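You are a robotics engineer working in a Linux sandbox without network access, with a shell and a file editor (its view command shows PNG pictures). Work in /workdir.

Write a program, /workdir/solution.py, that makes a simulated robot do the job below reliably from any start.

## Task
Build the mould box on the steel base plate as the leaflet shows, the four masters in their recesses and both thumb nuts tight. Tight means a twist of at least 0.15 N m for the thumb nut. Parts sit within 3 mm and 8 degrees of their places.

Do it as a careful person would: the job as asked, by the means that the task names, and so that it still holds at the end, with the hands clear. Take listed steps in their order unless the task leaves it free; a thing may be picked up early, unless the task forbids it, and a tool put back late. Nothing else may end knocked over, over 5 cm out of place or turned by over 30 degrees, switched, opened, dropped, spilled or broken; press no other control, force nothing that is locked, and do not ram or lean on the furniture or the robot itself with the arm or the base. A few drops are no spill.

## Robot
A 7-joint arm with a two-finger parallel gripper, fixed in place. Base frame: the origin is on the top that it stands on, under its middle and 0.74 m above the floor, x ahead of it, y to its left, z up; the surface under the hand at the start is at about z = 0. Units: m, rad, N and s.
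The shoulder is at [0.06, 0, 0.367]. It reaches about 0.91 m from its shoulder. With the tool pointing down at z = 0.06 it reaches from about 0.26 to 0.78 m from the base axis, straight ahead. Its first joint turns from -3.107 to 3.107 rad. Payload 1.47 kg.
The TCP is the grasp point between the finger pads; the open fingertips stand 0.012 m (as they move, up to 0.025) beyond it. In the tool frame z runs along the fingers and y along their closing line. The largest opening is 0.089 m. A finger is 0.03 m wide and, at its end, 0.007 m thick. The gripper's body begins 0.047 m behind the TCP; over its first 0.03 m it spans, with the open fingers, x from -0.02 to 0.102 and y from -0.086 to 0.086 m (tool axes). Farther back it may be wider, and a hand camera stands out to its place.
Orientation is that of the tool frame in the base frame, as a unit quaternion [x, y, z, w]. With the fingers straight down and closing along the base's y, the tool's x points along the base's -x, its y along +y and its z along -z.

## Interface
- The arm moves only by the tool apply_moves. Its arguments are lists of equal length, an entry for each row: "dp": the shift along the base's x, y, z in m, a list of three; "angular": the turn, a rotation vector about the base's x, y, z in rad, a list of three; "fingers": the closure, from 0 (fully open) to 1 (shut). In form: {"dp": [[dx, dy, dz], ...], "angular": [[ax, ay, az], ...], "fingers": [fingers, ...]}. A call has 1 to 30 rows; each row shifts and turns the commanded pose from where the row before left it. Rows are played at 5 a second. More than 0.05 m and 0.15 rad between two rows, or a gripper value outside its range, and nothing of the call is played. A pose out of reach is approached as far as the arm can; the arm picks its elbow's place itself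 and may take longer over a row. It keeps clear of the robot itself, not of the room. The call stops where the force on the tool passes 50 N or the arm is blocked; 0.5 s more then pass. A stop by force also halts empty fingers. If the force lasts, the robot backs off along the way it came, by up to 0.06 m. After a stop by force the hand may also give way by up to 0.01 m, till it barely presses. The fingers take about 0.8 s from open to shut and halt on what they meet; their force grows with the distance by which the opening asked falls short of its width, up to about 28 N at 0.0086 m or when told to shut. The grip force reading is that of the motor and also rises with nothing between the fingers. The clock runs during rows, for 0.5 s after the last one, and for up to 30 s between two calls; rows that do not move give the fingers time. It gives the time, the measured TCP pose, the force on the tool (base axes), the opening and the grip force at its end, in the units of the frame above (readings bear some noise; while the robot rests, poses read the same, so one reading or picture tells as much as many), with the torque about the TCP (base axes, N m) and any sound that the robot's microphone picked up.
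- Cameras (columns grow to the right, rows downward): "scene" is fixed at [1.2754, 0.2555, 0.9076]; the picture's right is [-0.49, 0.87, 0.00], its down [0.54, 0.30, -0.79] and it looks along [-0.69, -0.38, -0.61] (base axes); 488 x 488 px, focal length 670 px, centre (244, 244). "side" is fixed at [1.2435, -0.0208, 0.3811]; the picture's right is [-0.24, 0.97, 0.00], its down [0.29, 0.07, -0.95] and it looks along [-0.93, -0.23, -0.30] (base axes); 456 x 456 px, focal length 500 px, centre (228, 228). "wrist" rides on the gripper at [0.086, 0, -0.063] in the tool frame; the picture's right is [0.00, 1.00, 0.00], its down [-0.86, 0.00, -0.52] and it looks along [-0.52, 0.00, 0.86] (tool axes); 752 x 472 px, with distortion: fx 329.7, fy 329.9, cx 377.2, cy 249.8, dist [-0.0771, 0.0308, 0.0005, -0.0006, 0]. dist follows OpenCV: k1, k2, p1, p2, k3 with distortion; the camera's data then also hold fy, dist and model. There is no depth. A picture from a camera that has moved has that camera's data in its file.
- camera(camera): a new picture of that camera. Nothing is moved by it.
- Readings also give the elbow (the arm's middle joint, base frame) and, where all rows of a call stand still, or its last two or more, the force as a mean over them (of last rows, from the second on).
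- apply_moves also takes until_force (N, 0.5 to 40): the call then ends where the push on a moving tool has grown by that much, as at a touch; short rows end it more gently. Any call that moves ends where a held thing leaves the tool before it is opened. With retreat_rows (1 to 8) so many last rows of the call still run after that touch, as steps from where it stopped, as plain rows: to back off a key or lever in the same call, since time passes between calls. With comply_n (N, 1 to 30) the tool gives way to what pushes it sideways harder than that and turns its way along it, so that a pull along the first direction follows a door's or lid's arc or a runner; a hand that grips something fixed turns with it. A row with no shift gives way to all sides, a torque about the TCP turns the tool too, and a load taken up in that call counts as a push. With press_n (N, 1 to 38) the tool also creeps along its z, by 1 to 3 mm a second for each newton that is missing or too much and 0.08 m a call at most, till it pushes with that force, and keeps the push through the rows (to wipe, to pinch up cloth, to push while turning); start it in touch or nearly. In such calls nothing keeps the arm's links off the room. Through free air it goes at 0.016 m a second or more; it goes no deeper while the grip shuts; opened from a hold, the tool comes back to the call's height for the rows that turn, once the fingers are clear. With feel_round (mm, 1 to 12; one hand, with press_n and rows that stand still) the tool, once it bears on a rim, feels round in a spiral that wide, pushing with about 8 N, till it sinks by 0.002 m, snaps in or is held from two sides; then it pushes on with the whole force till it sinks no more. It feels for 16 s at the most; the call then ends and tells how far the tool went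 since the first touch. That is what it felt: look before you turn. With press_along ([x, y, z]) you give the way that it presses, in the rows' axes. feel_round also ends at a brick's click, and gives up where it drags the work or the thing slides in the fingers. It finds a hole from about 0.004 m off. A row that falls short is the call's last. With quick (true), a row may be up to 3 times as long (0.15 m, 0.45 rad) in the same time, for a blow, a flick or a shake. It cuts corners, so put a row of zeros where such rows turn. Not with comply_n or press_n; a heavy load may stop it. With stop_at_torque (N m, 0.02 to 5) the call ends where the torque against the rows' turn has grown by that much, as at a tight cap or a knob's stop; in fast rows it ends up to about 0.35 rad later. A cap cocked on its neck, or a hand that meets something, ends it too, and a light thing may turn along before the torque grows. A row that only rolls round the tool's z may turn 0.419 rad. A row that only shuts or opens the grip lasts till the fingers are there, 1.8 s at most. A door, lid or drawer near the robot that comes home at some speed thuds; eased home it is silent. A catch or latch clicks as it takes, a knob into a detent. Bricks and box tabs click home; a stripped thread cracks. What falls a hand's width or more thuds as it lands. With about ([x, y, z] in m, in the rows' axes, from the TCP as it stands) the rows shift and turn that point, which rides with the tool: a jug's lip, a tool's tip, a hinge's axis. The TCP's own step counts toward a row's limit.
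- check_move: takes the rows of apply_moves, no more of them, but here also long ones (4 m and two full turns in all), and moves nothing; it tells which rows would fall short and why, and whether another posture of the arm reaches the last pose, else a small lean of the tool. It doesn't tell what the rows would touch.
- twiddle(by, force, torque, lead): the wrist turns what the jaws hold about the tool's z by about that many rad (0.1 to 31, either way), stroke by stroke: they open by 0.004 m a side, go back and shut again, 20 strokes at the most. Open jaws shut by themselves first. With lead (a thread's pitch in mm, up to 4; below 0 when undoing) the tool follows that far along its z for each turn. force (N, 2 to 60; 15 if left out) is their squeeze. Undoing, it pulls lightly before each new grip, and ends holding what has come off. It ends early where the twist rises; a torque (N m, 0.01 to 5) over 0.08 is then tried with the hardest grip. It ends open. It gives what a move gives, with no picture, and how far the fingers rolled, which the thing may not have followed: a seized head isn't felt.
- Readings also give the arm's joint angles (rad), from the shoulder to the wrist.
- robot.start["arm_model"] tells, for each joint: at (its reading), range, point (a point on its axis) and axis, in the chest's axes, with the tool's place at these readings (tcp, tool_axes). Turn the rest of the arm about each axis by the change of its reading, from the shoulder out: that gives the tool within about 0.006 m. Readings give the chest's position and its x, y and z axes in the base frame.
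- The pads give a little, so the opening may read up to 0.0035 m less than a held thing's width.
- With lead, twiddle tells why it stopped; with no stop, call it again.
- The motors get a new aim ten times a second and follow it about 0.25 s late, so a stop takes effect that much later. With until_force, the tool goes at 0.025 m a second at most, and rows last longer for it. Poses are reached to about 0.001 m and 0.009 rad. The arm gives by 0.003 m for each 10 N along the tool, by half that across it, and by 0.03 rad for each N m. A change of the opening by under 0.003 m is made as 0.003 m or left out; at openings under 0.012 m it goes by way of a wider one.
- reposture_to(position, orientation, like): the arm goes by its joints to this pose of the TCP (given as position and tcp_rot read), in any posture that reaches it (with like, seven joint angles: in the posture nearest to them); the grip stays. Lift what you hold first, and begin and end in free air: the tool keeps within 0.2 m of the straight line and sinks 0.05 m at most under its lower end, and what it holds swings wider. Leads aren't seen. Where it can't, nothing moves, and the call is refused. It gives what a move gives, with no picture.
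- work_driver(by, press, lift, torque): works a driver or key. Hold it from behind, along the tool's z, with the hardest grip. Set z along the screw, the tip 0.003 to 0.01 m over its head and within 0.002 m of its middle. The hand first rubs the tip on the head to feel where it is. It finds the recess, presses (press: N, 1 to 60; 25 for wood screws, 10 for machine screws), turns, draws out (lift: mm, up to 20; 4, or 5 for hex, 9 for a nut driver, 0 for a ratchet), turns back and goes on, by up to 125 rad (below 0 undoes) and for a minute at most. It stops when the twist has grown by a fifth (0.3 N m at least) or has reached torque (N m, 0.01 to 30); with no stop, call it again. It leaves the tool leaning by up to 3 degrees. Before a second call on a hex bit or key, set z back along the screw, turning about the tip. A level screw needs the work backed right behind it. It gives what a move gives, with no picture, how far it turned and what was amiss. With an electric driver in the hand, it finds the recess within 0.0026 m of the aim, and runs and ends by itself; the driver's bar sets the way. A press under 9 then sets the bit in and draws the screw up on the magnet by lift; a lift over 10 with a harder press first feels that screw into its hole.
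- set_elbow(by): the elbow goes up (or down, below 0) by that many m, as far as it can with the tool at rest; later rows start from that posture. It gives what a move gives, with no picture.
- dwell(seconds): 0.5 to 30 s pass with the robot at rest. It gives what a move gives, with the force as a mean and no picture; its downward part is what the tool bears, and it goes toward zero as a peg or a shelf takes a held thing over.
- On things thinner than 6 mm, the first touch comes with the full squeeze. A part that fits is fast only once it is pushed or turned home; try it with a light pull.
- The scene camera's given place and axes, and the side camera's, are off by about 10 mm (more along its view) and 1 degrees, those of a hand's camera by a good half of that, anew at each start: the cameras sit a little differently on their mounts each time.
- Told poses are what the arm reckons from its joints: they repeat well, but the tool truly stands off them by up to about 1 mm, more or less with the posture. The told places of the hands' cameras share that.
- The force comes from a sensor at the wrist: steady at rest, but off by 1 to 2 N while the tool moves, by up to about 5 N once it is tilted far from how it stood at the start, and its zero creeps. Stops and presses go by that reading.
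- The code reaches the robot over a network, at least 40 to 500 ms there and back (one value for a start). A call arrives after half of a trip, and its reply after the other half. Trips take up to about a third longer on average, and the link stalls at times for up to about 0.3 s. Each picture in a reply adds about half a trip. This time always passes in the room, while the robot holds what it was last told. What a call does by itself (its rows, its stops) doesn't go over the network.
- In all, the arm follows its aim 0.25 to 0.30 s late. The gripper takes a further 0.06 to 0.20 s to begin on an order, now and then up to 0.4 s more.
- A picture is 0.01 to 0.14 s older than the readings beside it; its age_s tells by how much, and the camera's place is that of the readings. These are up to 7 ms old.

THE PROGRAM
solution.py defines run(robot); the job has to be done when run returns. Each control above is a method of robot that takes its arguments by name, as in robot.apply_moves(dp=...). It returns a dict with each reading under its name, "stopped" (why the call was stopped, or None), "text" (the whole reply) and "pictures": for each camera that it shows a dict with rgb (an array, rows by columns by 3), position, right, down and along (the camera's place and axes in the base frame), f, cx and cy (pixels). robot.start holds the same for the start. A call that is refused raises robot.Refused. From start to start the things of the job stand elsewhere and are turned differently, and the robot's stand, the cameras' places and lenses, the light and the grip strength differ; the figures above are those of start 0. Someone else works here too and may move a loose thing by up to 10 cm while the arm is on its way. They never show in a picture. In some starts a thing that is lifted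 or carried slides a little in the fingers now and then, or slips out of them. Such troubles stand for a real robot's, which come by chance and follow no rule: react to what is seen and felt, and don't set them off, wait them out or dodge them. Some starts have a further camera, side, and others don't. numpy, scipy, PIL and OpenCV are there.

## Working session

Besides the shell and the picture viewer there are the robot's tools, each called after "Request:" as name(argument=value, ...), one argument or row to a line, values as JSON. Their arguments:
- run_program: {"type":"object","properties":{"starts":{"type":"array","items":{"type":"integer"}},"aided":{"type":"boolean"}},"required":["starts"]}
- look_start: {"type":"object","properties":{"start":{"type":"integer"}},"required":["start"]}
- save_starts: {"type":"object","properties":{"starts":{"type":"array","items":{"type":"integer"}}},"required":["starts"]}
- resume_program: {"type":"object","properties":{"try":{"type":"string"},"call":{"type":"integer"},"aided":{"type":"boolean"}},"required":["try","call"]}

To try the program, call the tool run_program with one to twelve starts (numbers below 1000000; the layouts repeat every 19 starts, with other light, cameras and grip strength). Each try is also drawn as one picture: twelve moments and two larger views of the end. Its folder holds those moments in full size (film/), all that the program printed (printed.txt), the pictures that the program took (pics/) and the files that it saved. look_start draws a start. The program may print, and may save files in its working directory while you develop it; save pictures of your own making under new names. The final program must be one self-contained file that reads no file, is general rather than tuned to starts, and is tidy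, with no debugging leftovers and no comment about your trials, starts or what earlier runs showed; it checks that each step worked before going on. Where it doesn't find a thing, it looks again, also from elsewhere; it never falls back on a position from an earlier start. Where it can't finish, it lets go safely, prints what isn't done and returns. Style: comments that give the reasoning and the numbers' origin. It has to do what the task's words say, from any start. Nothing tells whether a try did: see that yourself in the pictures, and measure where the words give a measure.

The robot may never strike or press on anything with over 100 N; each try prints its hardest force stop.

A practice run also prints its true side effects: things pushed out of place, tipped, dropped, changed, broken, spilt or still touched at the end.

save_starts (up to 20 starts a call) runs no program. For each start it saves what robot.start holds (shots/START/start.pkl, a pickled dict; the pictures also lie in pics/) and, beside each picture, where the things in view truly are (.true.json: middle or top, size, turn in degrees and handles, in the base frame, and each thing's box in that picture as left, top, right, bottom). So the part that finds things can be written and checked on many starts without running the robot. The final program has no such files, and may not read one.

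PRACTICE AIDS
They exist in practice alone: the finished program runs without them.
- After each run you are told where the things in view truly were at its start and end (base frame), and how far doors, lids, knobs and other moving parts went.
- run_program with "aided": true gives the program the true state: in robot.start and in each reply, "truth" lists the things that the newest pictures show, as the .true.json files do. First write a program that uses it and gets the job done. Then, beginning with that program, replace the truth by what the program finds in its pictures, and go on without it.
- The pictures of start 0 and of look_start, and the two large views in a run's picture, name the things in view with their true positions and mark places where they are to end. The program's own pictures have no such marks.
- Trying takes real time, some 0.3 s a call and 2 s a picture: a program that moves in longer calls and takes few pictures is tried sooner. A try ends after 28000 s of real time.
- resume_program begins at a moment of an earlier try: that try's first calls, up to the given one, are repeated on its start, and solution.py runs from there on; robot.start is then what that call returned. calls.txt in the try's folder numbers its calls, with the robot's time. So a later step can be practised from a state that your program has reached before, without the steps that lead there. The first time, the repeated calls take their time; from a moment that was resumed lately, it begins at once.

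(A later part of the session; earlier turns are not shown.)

Request:
run_program(
  starts=[0,1,2,4,5,6,7,8],
  aided=true,
)

```text
start 0: the program ran to its end; ended at 446 s after 256 calls; force stops 0; side effects: mb post3 is still touched; picture: runs/012_start0/film.png
truly, at the start (base frame, m): ring master middle [0.383, -0.173, 0.006], turned -53.0 degrees; hexagon master middle [0.562, -0.154, 0.006], turned 25.0 degrees; teardrop master middle [0.288, -0.441, 0.006], turned 129.0 degrees; heart master middle [0.469, -0.205, 0.006], turned 144.0 degrees; corner post middle [0.417, -0.221, 0.022], turned 39.0 degrees; corner post middle [0.505, -0.441, 0.022], turned 33.0 degrees; corner post middle [0.184, -0.422, 0.022], turned 153.0 degrees; corner post middle [0.239, -0.056, 0.022], turned -179.0 degrees; long wall middle [0.223, -0.326, 0.024], turned -165.0 degrees; long wall middle [0.231, -0.355, 0.024], turned -165.0 degrees; short wall middle [0.208, -0.268, 0.024], turned -165.0 degrees; short wall middle [0.215, -0.297, 0.024], turned -165.0 degrees; clamp frame middle [0.638, -0.319, 0.004], turned -100.0 degrees; thumb nut middle [0.641, -0.068, 0.008], turned -69.0 degrees; thumb nut middle [0.449, -0.146, 0.008], turned -145.0 degrees; hair slide middle [0.056, -0.435, 0.006], turned -176.0 degrees
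truly, at the end (base frame, m): ring master middle [0.448, -0.342, 0.019], turned -97.0 degrees; hexagon master middle [0.401, -0.342, 0.019], turned 0.0 degrees; teardrop master middle [0.448, -0.308, 0.019], turned -90.0 degrees; heart master middle [0.401, -0.308, 0.019], turned -180.0 degrees; corner post middle [0.481, -0.368, 0.03], turned -90.0 degrees; corner post middle [0.481, -0.282, 0.03], turned 0.0 degrees; corner post middle [0.367, -0.368, 0.03], turned -179.0 degrees; corner post middle [0.367, -0.281, 0.05], turned -179.0 degrees; long wall middle [0.223, -0.326, 0.024], turned -165.0 degrees; long wall middle [0.231, -0.355, 0.024], turned -165.0 degrees; short wall middle [0.208, -0.268, 0.024], turned -165.0 degrees; short wall middle [0.215, -0.297, 0.024], turned -165.0 degrees; clamp frame middle [0.638, -0.319, 0.004], turned -100.0 degrees; thumb nut middle [0.641, -0.068, 0.008], turned -69.0 degrees; thumb nut middle [0.449, -0.146, 0.008], turned -145.0 degrees; moulding base plate middle [0.424, -0.325, 0.033], turned -180.0 degrees
the corner post does not go into its place
real 637 cpu 59

start 1: the program ran to its end; ended at 746 s after 431 calls; force stops 0; side effects: none; picture: runs/012_start1/film.png
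truly, at the start (base frame, m): ring master middle [0.487, -0.118, 0.006], turned 50.0 degrees; hexagon master middle [0.501, -0.39, 0.006], turned -32.0 degrees; teardrop master middle [0.391, -0.305, 0.006], turned 160.0 degrees; heart master middle [0.605, -0.149, 0.006], turned -80.0 degrees; corner post middle [0.425, -0.052, 0.022], turned 150.0 degrees; corner post middle [0.554, -0.157, 0.022], turned -116.0 degrees; corner post middle [0.311, -0.332, 0.022], turned 33.0 degrees; corner post middle [0.447, -0.165, 0.022], turned -93.0 degrees; long wall middle [0.335, -0.22, 0.024], turned 180.0 degrees; long wall middle [0.335, -0.25, 0.024], turned 180.0 degrees; short wall middle [0.335, -0.16, 0.024], turned 180.0 degrees; short wall middle [0.335, -0.19, 0.024], turned 180.0 degrees; clamp frame middle [0.735, -0.209, 0.004], turned -98.0 degrees; thumb nut middle [0.568, -0.075, 0.008], turned 156.0 degrees; thumb nut middle [0.383, -0.107, 0.008], turned -48.0 degrees; hair slide middle [0.156, -0.385, 0.006], turned -176.0 degrees
truly, at the end (base frame, m): ring master middle [0.548, -0.293, 0.019], turned -10.0 degrees; hexagon master middle [0.501, -0.292, 0.019], turned -60.0 degrees; teardrop master middle [0.548, -0.259, 0.019], turned -91.0 degrees; heart master middle [0.501, -0.258, 0.019], turned -180.0 degrees; corner post middle [0.467, -0.232, 0.03], turned 91.0 degrees; corner post middle [0.467, -0.319, 0.03], turned -180.0 degrees; corner post middle [0.581, -0.232, 0.03], turned 0.0 degrees; corner post middle [0.581, -0.318, 0.03], turned -90.0 degrees; long wall middle [0.525, -0.232, 0.034], turned 180.0 degrees; long wall middle [0.525, -0.318, 0.034], turned -180.0 degrees; short wall middle [0.467, -0.276, 0.034], turned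 89.0 degrees; short wall middle [0.581, -0.276, 0.034], turned 91.0 degrees; clamp frame middle [0.525, -0.275, 0.056], turned 0.0 degrees; thumb nut middle [0.607, -0.275, 0.073], turned 150.0 degrees; thumb nut middle [0.441, -0.275, 0.073], turned -43.0 degrees; moulding base plate middle [0.524, -0.275, 0.033], turned -180.0 degrees
Trying again: the short wall is not where it was seen.
real 1027 cpu 74

start 2: the program ran to its end; ended at 836 s after 407 calls; force stops 0; side effects: none; picture: runs/012_start2/film.png
truly, at the start (base frame, m): ring master middle [0.459, -0.175, 0.006], turned -178.0 degrees; hexagon master middle [0.368, -0.119, 0.006], turned -67.0 degrees; teardrop master middle [0.302, -0.013, 0.006], turned -142.0 degrees; heart master middle [0.471, -0.128, 0.006], turned -61.0 degrees; corner post middle [0.256, 0.011, 0.022], turned 108.0 degrees; corner post middle [0.286, -0.152, 0.022], turned -37.0 degrees; corner post middle [0.304, -0.394, 0.022], turned 135.0 degrees; corner post middle [0.375, -0.386, 0.022], turned -47.0 degrees; long wall middle [0.166, -0.382, 0.024], turned -178.0 degrees; long wall middle [0.167, -0.412, 0.024], turned -178.0 degrees; short wall middle [0.164, -0.322, 0.024], turned -178.0 degrees; short wall middle [0.165, -0.352, 0.024], turned -178.0 degrees; clamp frame middle [0.578, -0.303, 0.004], turned 82.0 degrees; thumb nut middle [0.468, -0.051, 0.008], turned 165.0 degrees; thumb nut middle [0.204, -0.211, 0.008], turned 42.0 degrees; moulding base plate middle [0.374, -0.275, 0.033], turned 180.0 degrees
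truly, at the end (base frame, m): ring master middle [0.398, -0.292, 0.019], turned 168.0 degrees; hexagon master middle [0.35, -0.292, 0.019], turned -120.0 degrees; teardrop master middle [0.397, -0.258, 0.019], turned -91.0 degrees; heart master middle [0.35, -0.258, 0.019], turned 180.0 degrees; corner post middle [0.317, -0.232, 0.03], turned 89.0 degrees; corner post middle [0.317, -0.318, 0.03], turned -179.0 degrees; corner post middle [0.431, -0.232, 0.03], turned 0.0 degrees; corner post middle [0.431, -0.318, 0.03], turned -90.0 degrees; long wall middle [0.375, -0.233, 0.034], turned -180.0 degrees; long wall middle [0.374, -0.318, 0.034], turned 180.0 degrees; short wall middle [0.317, -0.276, 0.034], turned 90.0 degrees; short wall middle [0.431, -0.275, 0.034], turned -91.0 degrees; clamp frame middle [0.374, -0.276, 0.056], turned -180.0 degrees; thumb nut middle [0.457, -0.275, 0.073], turned 135.0 degrees; thumb nut middle [0.291, -0.275, 0.073], turned 56.0 degrees; moulding base plate middle [0.374, -0.275, 0.033], turned -180.0 degrees
Trying again: the arm stopped on its way (stopped in row 4: the held thing left the tool; the commanded pose i
real 1081 cpu 63

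start 4: the program ran to its end; ended at 308 s after 178 calls; force stops 0; side effects: mb post2 is still touched; picture: runs/012_start4/film.png
truly, at the start (base frame, m): ring master middle [0.725, -0.02, 0.006], turned -163.0 degrees; hexagon master middle [0.757, -0.08, 0.006], turned 100.0 degrees; teardrop master middle [0.399, -0.048, 0.006], turned -110.0 degrees; heart master middle [0.406, -0.345, 0.006], turned -110.0 degrees; corner post middle [0.294, -0.087, 0.022], turned -128.0 degrees; corner post middle [0.481, -0.107, 0.022], turned 49.0 degrees; corner post middle [0.388, -0.101, 0.022], turned 108.0 degrees; corner post middle [0.542, -0.357, 0.022], turned -83.0 degrees; long wall middle [0.311, -0.264, 0.024], turned 173.0 degrees; long wall middle [0.307, -0.293, 0.024], turned 173.0 degrees; short wall middle [0.318, -0.204, 0.024], turned 173.0 degrees; short wall middle [0.315, -0.234, 0.024], turned 173.0 degrees; clamp frame middle [0.719, -0.268, 0.004], turned -96.0 degrees; thumb nut middle [0.534, -0.07, 0.008], turned 151.0 degrees; thumb nut middle [0.62, -0.337, 0.008], turned -173.0 degrees; moulding base plate middle [0.524, -0.225, 0.033], turned 180.0 degrees
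truly, at the end (base frame, m): ring master middle [0.547, -0.242, 0.019], turned 165.0 degrees; hexagon master middle [0.5, -0.243, 0.019], turned 60.0 degrees; teardrop master middle [0.548, -0.209, 0.019], turned -90.0 degrees; heart master middle [0.5, -0.208, 0.019], turned 180.0 degrees; corner post middle [0.294, -0.087, 0.022], turned -128.0 degrees; corner post middle [0.481, -0.107, 0.022], turned 49.0 degrees; corner post middle [0.467, -0.269, 0.05], turned -180.0 degrees; corner post middle [0.542, -0.357, 0.022], turned -83.0 degrees; long wall middle [0.311, -0.264, 0.024], turned 173.0 degrees; long wall middle [0.307, -0.293, 0.024], turned 173.0 degrees; short wall middle [0.318, -0.204, 0.024], turned 173.0 degrees; short wall middle [0.315, -0.234, 0.024], turned 173.0 degrees; clamp frame middle [0.719, -0.268, 0.004], turned -96.0 degrees; thumb nut middle [0.534, -0.07, 0.008], turned 151.0 degrees; thumb nut middle [0.62, -0.337, 0.008], turned -173.0 degrees; moulding base plate middle [0.524, -0.225, 0.033], turned -180.0 degrees
the corner post does not go into its place
real 453 cpu 51

start 5: the program ran to its end; ended at 276 s after 144 calls; force stops 0; side effects: mb post3 is still touched; picture: runs/012_start5/film.png
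truly, at the start (base frame, m): ring master middle [0.487, 0.363, 0.006], turned 68.0 degrees; hexagon master middle [0.415, 0.302, 0.006], turned -10.0 degrees; teardrop master middle [0.224, 0.188, 0.006], turned 55.0 degrees; heart master middle [0.508, 0.056, 0.006], turned -104.0 degrees; corner post middle [0.677, 0.181, 0.022], turned 22.0 degrees; corner post middle [0.336, 0.251, 0.022], turned 70.0 degrees; corner post middle [0.396, 0.228, 0.022], turned 116.0 degrees; corner post middle [0.642, 0.153, 0.022], turned -24.0 degrees; long wall middle [0.372, 0.095, 0.024], turned -135.0 degrees; long wall middle [0.393, 0.074, 0.024], turned -135.0 degrees; short wall middle [0.33, 0.137, 0.024], turned -135.0 degrees; short wall middle [0.351, 0.116, 0.024], turned -135.0 degrees; clamp frame middle [0.609, 0.415, 0.004], turned 150.0 degrees; thumb nut middle [0.697, 0.52, 0.008], turned 15.0 degrees; thumb nut middle [0.61, 0.111, 0.008], turned -153.0 degrees; moulding base plate middle [0.53, 0.211, 0.033], turned -135.0 degrees
truly, at the end (base frame, m): ring master middle [0.558, 0.216, 0.019], turned 53.0 degrees; hexagon master middle [0.526, 0.182, 0.019], turned -15.0 degrees; teardrop master middle [0.224, 0.188, 0.006], turned 55.0 degrees; heart master middle [0.501, 0.207, 0.019], turned -135.0 degrees; corner post middle [0.677, 0.181, 0.022], turned 22.0 degrees; corner post middle [0.336, 0.251, 0.022], turned 70.0 degrees; corner post middle [0.396, 0.228, 0.022], turned 116.0 degrees; corner post middle [0.521, 0.14, 0.051], turned -134.0 degrees; long wall middle [0.372, 0.095, 0.024], turned -135.0 degrees; long wall middle [0.393, 0.074, 0.024], turned -135.0 degrees; short wall middle [0.33, 0.137, 0.024], turned -135.0 degrees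; short wall middle [0.351, 0.116, 0.024], turned -135.0 degrees; clamp frame middle [0.609, 0.415, 0.004], turned 150.0 degrees; thumb nut middle [0.697, 0.52, 0.008], turned 15.0 degrees; thumb nut middle [0.61, 0.111, 0.008], turned -153.0 degrees; moulding base plate middle [0.53, 0.211, 0.033], turned -135.0 degrees
Trying again: the teardrop master cannot be reached.
Trying again: the teardrop master cannot be reached.
Trying again: the teardrop master cannot be reached.
Trying again: the teardrop master cannot be reached.
Trying again: the teardrop master cannot be reached.
Trying again: the teardrop master cannot be reached.
Trying again: the teardrop master cannot be reached.
SKIPPED teardrop master
real 440 cpu 54

start 6: the program ran to its end; ended at 317 s after 179 calls; force stops 0; side effects: mb post2 is still touched; picture: runs/012_start6/film.png
truly, at the start (base frame, m): ring master middle [0.457, -0.138, 0.006], turned 73.0 degrees; hexagon master middle [0.676, -0.135, 0.006], turned -63.0 degrees; teardrop master middle [0.327, -0.055, 0.006], turned 17.0 degrees; heart master middle [0.488, -0.031, 0.006], turned 164.0 degrees; corner post middle [0.432, -0.41, 0.022], turned 158.0 degrees; corner post middle [0.481, -0.4, 0.022], turned 169.0 degrees; corner post middle [0.44, -0.074, 0.022], turned 173.0 degrees; corner post middle [0.28, -0.336, 0.022], turned -9.0 degrees; long wall middle [0.284, -0.234, 0.024], turned 171.0 degrees; long wall middle [0.28, -0.263, 0.024], turned 171.0 degrees; short wall middle [0.294, -0.174, 0.024], turned 171.0 degrees; short wall middle [0.289, -0.204, 0.024], turned 171.0 degrees; clamp frame middle [0.677, -0.301, 0.004], turned -90.0 degrees; thumb nut middle [0.374, -0.083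, 0.008], turned 76.0 degrees; thumb nut middle [0.59, -0.392, 0.008], turned -113.0 degrees; moulding base plate middle [0.474, -0.275, 0.033], turned 180.0 degrees
truly, at the end (base frame, m): ring master middle [0.498, -0.293, 0.019], turned 44.0 degrees; hexagon master middle [0.45, -0.293, 0.019], turned -120.0 degrees; teardrop master middle [0.497, -0.258, 0.019], turned -92.0 degrees; heart master middle [0.45, -0.258, 0.019], turned -179.0 degrees; corner post middle [0.432, -0.41, 0.022], turned 158.0 degrees; corner post middle [0.481, -0.4, 0.022], turned 169.0 degrees; corner post middle [0.417, -0.319, 0.051], turned -179.0 degrees; corner post middle [0.28, -0.336, 0.022], turned -9.0 degrees; long wall middle [0.284, -0.234, 0.024], turned 171.0 degrees; long wall middle [0.28, -0.263, 0.024], turned 171.0 degrees; short wall middle [0.294, -0.174, 0.024], turned 171.0 degrees; short wall middle [0.289, -0.204, 0.024], turned 171.0 degrees; clamp frame middle [0.677, -0.301, 0.004], turned -90.0 degrees; thumb nut middle [0.374, -0.083, 0.008], turned 76.0 degrees; thumb nut middle [0.59, -0.392, 0.008], turned -113.0 degrees; moulding base plate middle [0.474, -0.275, 0.033], turned -180.0 degrees
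the corner post does not go into its place
real 484 cpu 54

start 7: the program ran to its end; ended at 345 s after 187 calls; force stops 0; side effects: mb post3 is still touched; picture: runs/012_start7/film.png
truly, at the start (base frame, m): ring master middle [0.461, -0.077, 0.006], turned 57.0 degrees; hexagon master middle [0.426, -0.345, 0.006], turned 29.0 degrees; teardrop master middle [0.68, -0.041, 0.006], turned 35.0 degrees; heart master middle [0.402, 0.04, 0.006], turned -142.0 degrees; corner post middle [0.423, -0.126, 0.022], turned -115.0 degrees; corner post middle [0.378, -0.322, 0.022], turned -160.0 degrees; corner post middle [0.266, -0.38, 0.022], turned -140.0 degrees; corner post middle [0.319, -0.296, 0.022], turned -146.0 degrees; long wall middle [0.309, -0.2, 0.024], turned 180.0 degrees; long wall middle [0.309, -0.23, 0.024], turned 180.0 degrees; short wall middle [0.309, -0.14, 0.024], turned 180.0 degrees; short wall middle [0.309, -0.17, 0.024], turned 180.0 degrees; clamp frame middle [0.699, -0.213, 0.004], turned -88.0 degrees; thumb nut middle [0.82, -0.131, 0.008], turned 156.0 degrees; thumb nut middle [0.509, 0.026, 0.008], turned 82.0 degrees; moulding base plate middle [0.524, -0.225, 0.033], turned 180.0 degrees
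truly, at the end (base frame, m): ring master middle [0.547, -0.243, 0.019], turned -2.0 degrees; hexagon master middle [0.5, -0.242, 0.019], turned 0.0 degrees; teardrop master middle [0.547, -0.208, 0.019], turned -91.0 degrees; heart master middle [0.501, -0.208, 0.019], turned 180.0 degrees; corner post middle [0.423, -0.126, 0.022], turned -115.0 degrees; corner post middle [0.378, -0.322, 0.022], turned -160.0 degrees; corner post middle [0.266, -0.38, 0.022], turned -140.0 degrees; corner post middle [0.466, -0.269, 0.051], turned -178.0 degrees; long wall middle [0.309, -0.2, 0.024], turned 180.0 degrees; long wall middle [0.309, -0.23, 0.024], turned 180.0 degrees; short wall middle [0.309, -0.14, 0.024], turned 180.0 degrees; short wall middle [0.309, -0.17, 0.024], turned 180.0 degrees; clamp frame middle [0.699, -0.213, 0.004], turned -88.0 degrees; thumb nut middle [0.82, -0.131, 0.008], turned 156.0 degrees; thumb nut middle [0.509, 0.026, 0.008], turned 82.0 degrees; moulding base plate middle [0.524, -0.225, 0.033], turned -180.0 degrees
Trying again: the heart master is not where it was seen.
the corner post does not go into its place
real 494 cpu 53

start 8: the program ran to its end; ended at 328 s after 191 calls; force stops 0; side effects: mb post0 is still touched; picture: runs/012_start8/film.png
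truly, at the start (base frame, m): ring master middle [0.549, -0.069, 0.006], turned -121.0 degrees; hexagon master middle [0.723, -0.058, 0.006], turned 37.0 degrees; teardrop master middle [0.379, -0.376, 0.006], turned -38.0 degrees; heart master middle [0.714, -0.183, 0.006], turned -79.0 degrees; corner post middle [0.445, -0.336, 0.022], turned -13.0 degrees; corner post middle [0.306, -0.113, 0.022], turned -123.0 degrees; corner post middle [0.462, -0.385, 0.022], turned 71.0 degrees; corner post middle [0.536, -0.393, 0.022], turned 64.0 degrees; long wall middle [0.361, -0.261, 0.024], turned 176.0 degrees; long wall middle [0.359, -0.291, 0.024], turned 176.0 degrees; short wall middle [0.365, -0.201, 0.024], turned 176.0 degrees; short wall middle [0.363, -0.231, 0.024], turned 176.0 degrees; clamp frame middle [0.789, -0.309, 0.004], turned -91.0 degrees; thumb nut middle [0.585, -0.177, 0.008], turned -125.0 degrees; thumb nut middle [0.642, -0.088, 0.008], turned -4.0 degrees; wall rack middle [0.362, -0.246, 0.008], turned 176.0 degrees
truly, at the end (base frame, m): ring master middle [0.598, -0.293, 0.019], turned -180.0 degrees; hexagon master middle [0.551, -0.292, 0.019], turned 0.0 degrees; teardrop master middle [0.598, -0.258, 0.019], turned -91.0 degrees; heart master middle [0.551, -0.258, 0.019], turned 180.0 degrees; corner post middle [0.631, -0.319, 0.051], turned -90.0 degrees; corner post middle [0.306, -0.113, 0.022], turned -123.0 degrees; corner post middle [0.517, -0.318, 0.03], turned 180.0 degrees; corner post middle [0.536, -0.393, 0.022], turned 64.0 degrees; long wall middle [0.361, -0.261, 0.024], turned 176.0 degrees; long wall middle [0.359, -0.291, 0.024], turned 176.0 degrees; short wall middle [0.365, -0.201, 0.024], turned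 176.0 degrees; short wall middle [0.363, -0.231, 0.024], turned 176.0 degrees; clamp frame middle [0.789, -0.309, 0.004], turned -91.0 degrees; thumb nut middle [0.585, -0.177, 0.008], turned -125.0 degrees; thumb nut middle [0.642, -0.088, 0.008], turned -4.0 degrees; moulding base plate middle [0.574, -0.275, 0.033], turned -180.0 degrees
the corner post does not go into its place
real 499 cpu 54
```

```bash
cd /workdir && ls && wc -l src/* && cat build.sh && cat src/a_geometry.py
```

```text
__pycache__
build.sh
dev.py
explib.py
load.py
m1.py
m2.py
m3.py
m4.py
m5.py
m6.py
main.py
meas.py
par2.pkl
par3.pkl
pics
runs
shim.py
shots
solution.py
src
start0
t1.py
t10.py
t11.py
t12.py
t2.py
t3.py
t4.py
t5.py
t6.py
t7.py
t8.py
t9.py
truth.py
view.py
  321 src/a_geometry.py
  218 src/b_vision.py
  116 src/c_arm.py
  249 src/d_bench.py
  306 src/e_job.py
 1210 total
#!/bin/bash
# ./build.sh [final | RUN/state_file.pkl]
cd /workdir; cat src/a_*.py src/b_*.py src/c_*.py src/d_*.py src/e_*.py > main.py
if [ "$1" == "final" ]; then grep -v '# DEBUG$' main.py > solution.py; else (cat main.py shim.py; echo "RESUME = '$1'") > solution.py; fi
python3 -c "import ast;ast.parse(open('/workdir/solution.py').read())"
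"""Builds the mould box: masters, corner posts, walls, clamp frame, thumb nuts.

Everything is found with the hand camera, by fitting the parts' known edges to its pictures. The
camera is first calibrated on the base plate. A part is looked at before it is taken, measured again
in the fingers over its place, set down by touch, and looked at once more where it sits.

Lengths are in mm and angles in rad; poses are 4 x 4 matrices in the robot's base frame.
"""
from itertools import islice

import cv2
import numpy as np
from scipy.ndimage import map_coordinates
from scipy.optimize import least_squares
from scipy.spatial.transform import Rotation

PI = np.pi
DEG = PI / 180


class Setback(Exception):
    """A step went wrong in a way that a fresh attempt may mend."""


class Impasse(Exception):
    """The job cannot go on."""


# ------------------------------------------------------------------------------------------ poses

def rigid(rotation, position):
    pose = np.eye(4)
    pose[:3, :3], pose[:3, 3] = rotation, position
    return pose


def twist(six):
    """The pose made of a shift (three numbers) and a rotation vector (three more)."""
    return rigid(cv2.Rodrigues(np.array(six[3:], float))[0], six[:3])


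def at(x=0.0, y=0.0, z=0.0, yaw=0.0):
    return twist([x, y, z, 0, 0, yaw])


def downward(position, heading, lean=0.0):
    """A tool pose, fingers down, the camera on the side of `heading`; the fingers lean towards it."""
    return at(*position, heading) @ twist([0, 0, 0, PI, 0, 0]) @ twist([0, 0, 0, 0, lean, 0])


def inv(pose):
    return rigid(pose[:3, :3].T, -pose[:3, :3].T @ pose[:3, 3])


def move(pose, points):
    return np.asarray(points, float) @ pose[:3, :3].T + pose[:3, 3]


def raised(pose, by):
    return at(z=by) @ pose


def rotvec(pose):
    return Rotation.from_matrix(pose[:3, :3]).as_rotvec()


def yaw_of(pose):
    return np.arctan2(pose[1, 0], pose[0, 0])


def tilt_of(pose):
    return np.arccos(min(1.0, abs(pose[2, 2])))


def wrap(angle, period=2 * PI):
    return (angle + period / 2) % period - period / 2


def apart(a, b):
    """The distance between two poses, seen from above."""
    return np.linalg.norm(a[:2, 3] - b[:2, 3])


def blend(a, b, share):
    turn = twist([0, 0, 0, *(rotvec(b @ inv(a)) * share)])
    return rigid(turn[:3, :3] @ a[:3, :3], a[:3, 3] + (b[:3, 3] - a[:3, 3]) * share)


# ----------------------------------------------------------------------------------------- shapes
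# An outline is a function (x, y) -> signed distance, below zero inside.

def disc(radius, cx=0.0, cy=0.0):
    return lambda x, y: np.hypot(x - cx, y - cy) - radius


def box(half_x, half_y, cx=0.0, cy=0.0, corner=0.0):
    def outline(x, y):
        u, v = abs(x - cx) - half_x + corner, abs(y - cy) - half_y + corner
        return np.hypot(np.maximum(u, 0), np.maximum(v, 0)) + np.minimum(np.maximum(u, v), 0) - corner
    return outline


def taper(big, small):
    """The hull of two discs, each given as (radius, x, y)."""
    (r0, x0, y0), (r1, x1, y1) = big, small
    length = np.hypot(x1 - x0, y1 - y0)
    dx, dy, slope = (x1 - x0) / length, (y1 - y0) / length, (r0 - r1) / length

    def outline(x, y):
        u, v = (x - x0) * dx + (y - y0) * dy, abs((y - y0) * dx - (x - x0) * dy)
        nearest = np.clip(u - v * slope / np.sqrt(1 - slope ** 2), 0, length)
        return np.hypot(u - nearest, v) - (r0 - slope * nearest)
    return outline


def hexagon(half_flats):
    return lambda x, y: np.maximum(abs(y), abs(x) * np.sqrt(0.75) + abs(y) / 2) - half_flats


def union(*outlines):
    return lambda x, y: np.minimum.reduce([outline(x, y) for outline in outlines])


def cut(outline, *holes):
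    return lambda x, y: np.maximum(outline(x, y), -union(*holes)(x, y))


def grown(outline, by, cx=0.0, cy=0.0):
    return lambda x, y: outline(x - cx, y - cy) - by


def trace(outline, half, spacing):
    """Points along an outline and their outward normals; corners have none and are left out."""
    def normals(p, step):
        x, y = p.T
        n = np.column_stack([outline(x + step, y) - outline(x - step, y),
                             outline(x, y + step) - outline(x, y - step)])
        return n / (np.linalg.norm(n, axis=1, keepdims=True) + 1e-9)

    cell, origin = 0.2, -np.array(half) - 2
    x, y = np.meshgrid(*(np.arange(o, -o, cell) for o in origin))
    loops = cv2.findContours((outline(x, y) < 0).astype(np.uint8), cv2.RETR_LIST, cv2.CHAIN_APPROX_NONE)[0]
    points = np.vstack([loop[::round(spacing / cell), 0] for loop in loops]) * cell + origin
    points -= normals(points, 0.02) * outline(*points.T)[:, None]
    normal = normals(points, 0.02)
    along = normal[:, ::-1] * [-0.6, 0.6]
    straight = np.maximum(abs(outline(*(points + along).T)), abs(outline(*(points - along).T))) < 0.12
    return points[straight], normal[straight]


class Prism:
    """An outline drawn up from z = 0 to `height`; `half` is half its extent in x and y."""

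    def __init__(self, outline, half, height):
        self.outline, self.half, self.height = outline, half, height

    def distance(self, points):
        side = self.outline(points[..., 0], points[..., 1])
        end = abs(points[..., 2] - self.height / 2) - self.height / 2
        return np.hypot(np.maximum(side, 0), np.maximum(end, 0)) + np.minimum(np.maximum(side, end), 0)

    def hides(self, points, eye):
        """Which lines of sight pass through the prism (all in its own frame)."""
        ray = eye - points + 1e-9
        low = (np.array([-self.half[0], -self.half[1], 0]) - points) / ray
        high = (np.array([*self.half, self.height]) - points) / ray
        enter, leave = np.minimum(low, high).max(1).clip(0), np.maximum(low, high).min(1).clip(None, 1)
        hit = enter < leave
        share = np.linspace(enter[hit], leave[hit], 24)[..., None]
        hit[hit] = self.distance(points[hit] + ray[hit] * share).min(0, initial=1) < -0.15
        return hit


def block(x0, x1, y0, y1, z0, z1):
    """A box as a solid: a prism with its pose."""
    half = abs(x1 - x0) / 2, abs(y1 - y0) / 2
    return Prism(box(*half), half, z1 - z0), at((x0 + x1) / 2, (y0 + y1) / 2, z0)


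def carried(pose, solids):
    return [(prism, pose @ own) for prism, own in solids]


class Kind(Prism):
    """A kind of part: its shape, its looks and how it may be gripped.

    colour: hue in degrees, its tolerance and the least saturation; None for black or bare metal.
    period: the turn after which it looks the same; 0 for a round part.
    grips: (x, y, closing direction, width) in the part's frame.
    tip: how high over the part's underside the fingertips end.
    """

    def __init__(self, name, outline, half, height, colour=None, period=2 * PI, grips=(), tip=0.0,
                 bevel=0.0, neck=0.0, corners=(), spacing=1.2):
        super().__init__(outline, half, height)
        self.name, self.colour, self.period, self.grips, self.tip = name, colour, period, grips, tip
        self.bevel, self.neck, self.corners = bevel, neck, corners
        self.rim, self.normal = trace(outline, half, spacing)
        self.face = outline

    def edges(self, eye):
        """Points on the edges that show from `eye`, and the edges' directions (in the part's frame)."""
        count, bevel = len(self.rim), self.bevel
        along = np.column_stack([-self.normal[:, 1], self.normal[:, 0], np.zeros(count)])
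        facing = ((eye[:2] - self.rim) * self.normal).sum(1) / max(abs(eye[2] - self.height), 1)
        # A bevel has two edges close together; only the one that makes the silhouette is sure.
        flat = abs(facing) > 1
        rim, drop = self.rim - self.normal * bevel * flat[:, None], bevel * ~flat
        top, foot = (facing < 0.05) | (bevel < 0.55), (facing > 0.05) | (eye[2] < 0)
        uprights = np.array([(x, y, z) for x, y in self.corners
                             for z in np.arange(2, self.height - 1, 2.0)]).reshape(-1, 3)
        lower = np.vstack([np.column_stack([self.rim, np.full(count, self.neck)])[foot], uprights])
        shown = np.r_[np.ones(top.sum(), bool), ~self.hides(lower, eye)]
        points = np.vstack([np.column_stack([rim, self.height - drop])[top],
                            np.column_stack([rim, self.neck + drop])[foot], uprights])
        along = np.vstack([along[top], along[foot], np.tile([0, 0, 1], (len(uprights), 1))])
        return points[shown], along[shown]


# The parts' sizes were measured in close pictures of the hand camera. The masters are drawn as they
# lie in the plate, seen as in the leaflet's view from above: x to the right, the red mark at -y.
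ALL_ROUND = np.arange(0, PI, 15 * DEG)
HEXAGON = Kind('hexagon master', hexagon(11.7), (13.5, 11.7), 12, (49, 14, 0.62), 60 * DEG,
               [(0, 0, a * DEG, 23.4) for a in (30, 90, 150)], tip=3.8, bevel=1.2)
TEARDROP = Kind('teardrop master', taper((10.45, 4, 0), (1.2, -13.3, 0)), (14.5, 10.5), 12, (140, 25, 0.42),
                2 * PI, [(3, 0, a * DEG, 21) for a in (75, 90, 105)], tip=3.8, bevel=1.2)
HEART = Kind('heart master', union(*(taper((7, x, 4.3), (1.1, 0, -10.5)) for x in (-5.5, 5.5))),
             (12.6, 11.7), 12, (272, 22, 0.4), 2 * PI, [(0, 3, 0, 25), (0, 0, PI / 2, 23)], tip=3.8, bevel=1.2)
RING = Kind('ring master', cut(disc(12.5), disc(5)), (12.5, 12.5), 12, (337, 18, 0.4), 0,
            [(0, 0, a, 25) for a in ALL_ROUND], tip=3.8, bevel=1.2)
NUT = Kind('thumb nut', cut(disc(12), disc(3.3)), (12.5, 12.5), 15, (42, 14, 0.6), 0,
           [(0, 0, a, 24.5) for a in ALL_ROUND], tip=3, neck=5)
POST = Kind('corner post', cut(box(10, 10), box(5.1, 2.5, -10, 0), box(2.5, 5.1, 0, -10)), (10, 10), 44,
            None, 2 * PI, [(0, 0, a, 20) for a in (0, PI / 2)], tip=22, bevel=1.2,
            corners=[(x, y) for x in (-10, 10) for y in (-10, 10)]
            + [(-10, -2.5), (-10, 2.5), (-2.5, -10), (2.5, -10)], spacing=0.8)


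def wall(name, half, colour, offsets):
    """A wall. Its ends are short but alone tell where it is lengthwise, so they get many points."""
    kind = Kind(name, box(half, 2), (half, 2), 36, colour, PI, [(x, 0, PI / 2, 4) for x in offsets], tip=20,
                corners=[(x, y) for x in (-half, half) for y in (-2, 2)], spacing=half / 25)
    ends = np.array([(x, y) for x in (-half, half) for y in np.linspace(-1, 1, 14)])
    kind.rim, kind.normal = np.vstack([kind.rim, ends]), np.vstack([kind.normal, ends * [1 / half, 0]])
    return kind


# A short wall is taken off its middle, so that the opening finger's rib passes beside the stud.
LONG_WALL = wall('long wall', 51.5, (216, 16, 0.55), [0])
SHORT_WALL = wall('short wall', 37.5, (25, 11, 0.72), [-14, 14])
STUD_X = 83.0
FRAME = Kind('clamp frame', cut(union(box(67, 53, corner=4), box(94, 12, corner=9)), box(52, 38.2),
                                disc(4, -STUD_X), disc(4, STUD_X)), (94, 53), 8, None, PI,
             [(0, y, PI / 2, 15) for y in (-45.5, 45.5)], tip=1, bevel=0.8, spacing=2)

# The plate: its top, the floors of its recesses and sockets, the studs' shoulders and their tips.
PLATE_TOP, RECESS_FLOOR, SOCKET_FLOOR, SHOULDER, STUD_TIP = 16.0, 13.0, 8.0, 52.0, 66.0
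PLAY = 0.8  # what recesses, sockets and slots leave on each side
RECESSES = {HEXAGON: (23.5, 17), TEARDROP: (-23.5, -17), HEART: (23.5, -17), RING: (-23.5, 17)}
SOCKETS = [(57, 43), (-57, 43), (-57, -43), (57, -43)]


class Plate(Kind):
    """The base plate, known by the lines in its top: rim, sockets, recesses and red mark."""

    def __init__(self):
        super().__init__('base plate', box(96, 62, corner=6), (96, 62), PLATE_TOP, (358, 14, 0.35), spacing=4)
        self.face = box(30, 3, 0, -57.4)
        lines = [self.face, grown(self.outline, -0.5), disc(12.5 + PLAY, *RECESSES[RING])]
        lines += [grown(kind.outline, PLAY, *RECESSES[kind]) for kind in (HEXAGON, TEARDROP, HEART)]
        lines += [box(10 + PLAY, 10 + PLAY, *xy) for xy in SOCKETS]
        self.rim, self.normal = map(np.vstack, zip(*(trace(line, self.half, 2.4) for line in lines)))
        self.studs = [(Prism(disc(radius), (radius, radius), top), at(x))
                      for x in (-STUD_X, STUD_X) for radius, top in ((7.5, SHOULDER), (3, STUD_TIP))]

    def edges(self, eye):
        points = np.column_stack([self.rim, np.full(len(self.rim), PLATE_TOP)])
        along = np.column_stack([-self.normal[:, 1], self.normal[:, 0], np.zeros(len(points))])
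        shown = ~hidden(points, eye, self.studs)
        return points[shown], along[shown]


PLATE = Plate()


# ---------------------------------------------------------------------------------------- gripper

FULL_OPENING = 89.4  # the opening is this times (1 - closure), by the gripper's readings


def tip_reach(width):
    """How far the fingertips stand beyond the TCP. They swing on 55 mm links (fitted to touches)."""
    return np.sqrt(55 ** 2 - (width / 2 - 9) ** 2) - 30


def finger_boxes(width):
    """The fingers in the tool's frame: the 7 mm blade, the narrow rib behind it, the knuckle, the link."""
    tip, pad = tip_reach(width), width / 2
    return [(-half, half, side * pad, side * (pad + thick), tip - top, tip - end)
            for half, thick, end, top in ((15.5, 7, 0, 38), (7, 13.5, 7.3, 38), (15.5, 19, 36, 50), (15.5, 36, 50, 75))
            for side in (-1, 1)]


# The rest of the hand, a little larger than it is: the body, the camera, the box on the far side.
BODY_BOXES = [(-42, 42, -68, 68, -200, -47), (42, 112, -32, 32, -130, -42), (-80, -42, -35, 35, -150, -75)]


def skin(boxes, spacing):
    """Points on the surfaces of boxes."""
    clouds = []
    for bounds in boxes:
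        pairs = np.reshape(bounds, (3, 2))
        axes = [np.linspace(a, b, int(abs(b - a) / spacing) + 2) for a, b in pairs]
        grid = np.stack(np.meshgrid(*axes), -1).reshape(-1, 3)
        clouds.append(grid[((grid == pairs[:, 0]) | (grid == pairs[:, 1])).any(1)])
    return np.vstack(clouds)


def hand_points(width, spacing=5):
    return np.vstack([skin(finger_boxes(width), spacing), skin(BODY_BOXES, 25)])
```

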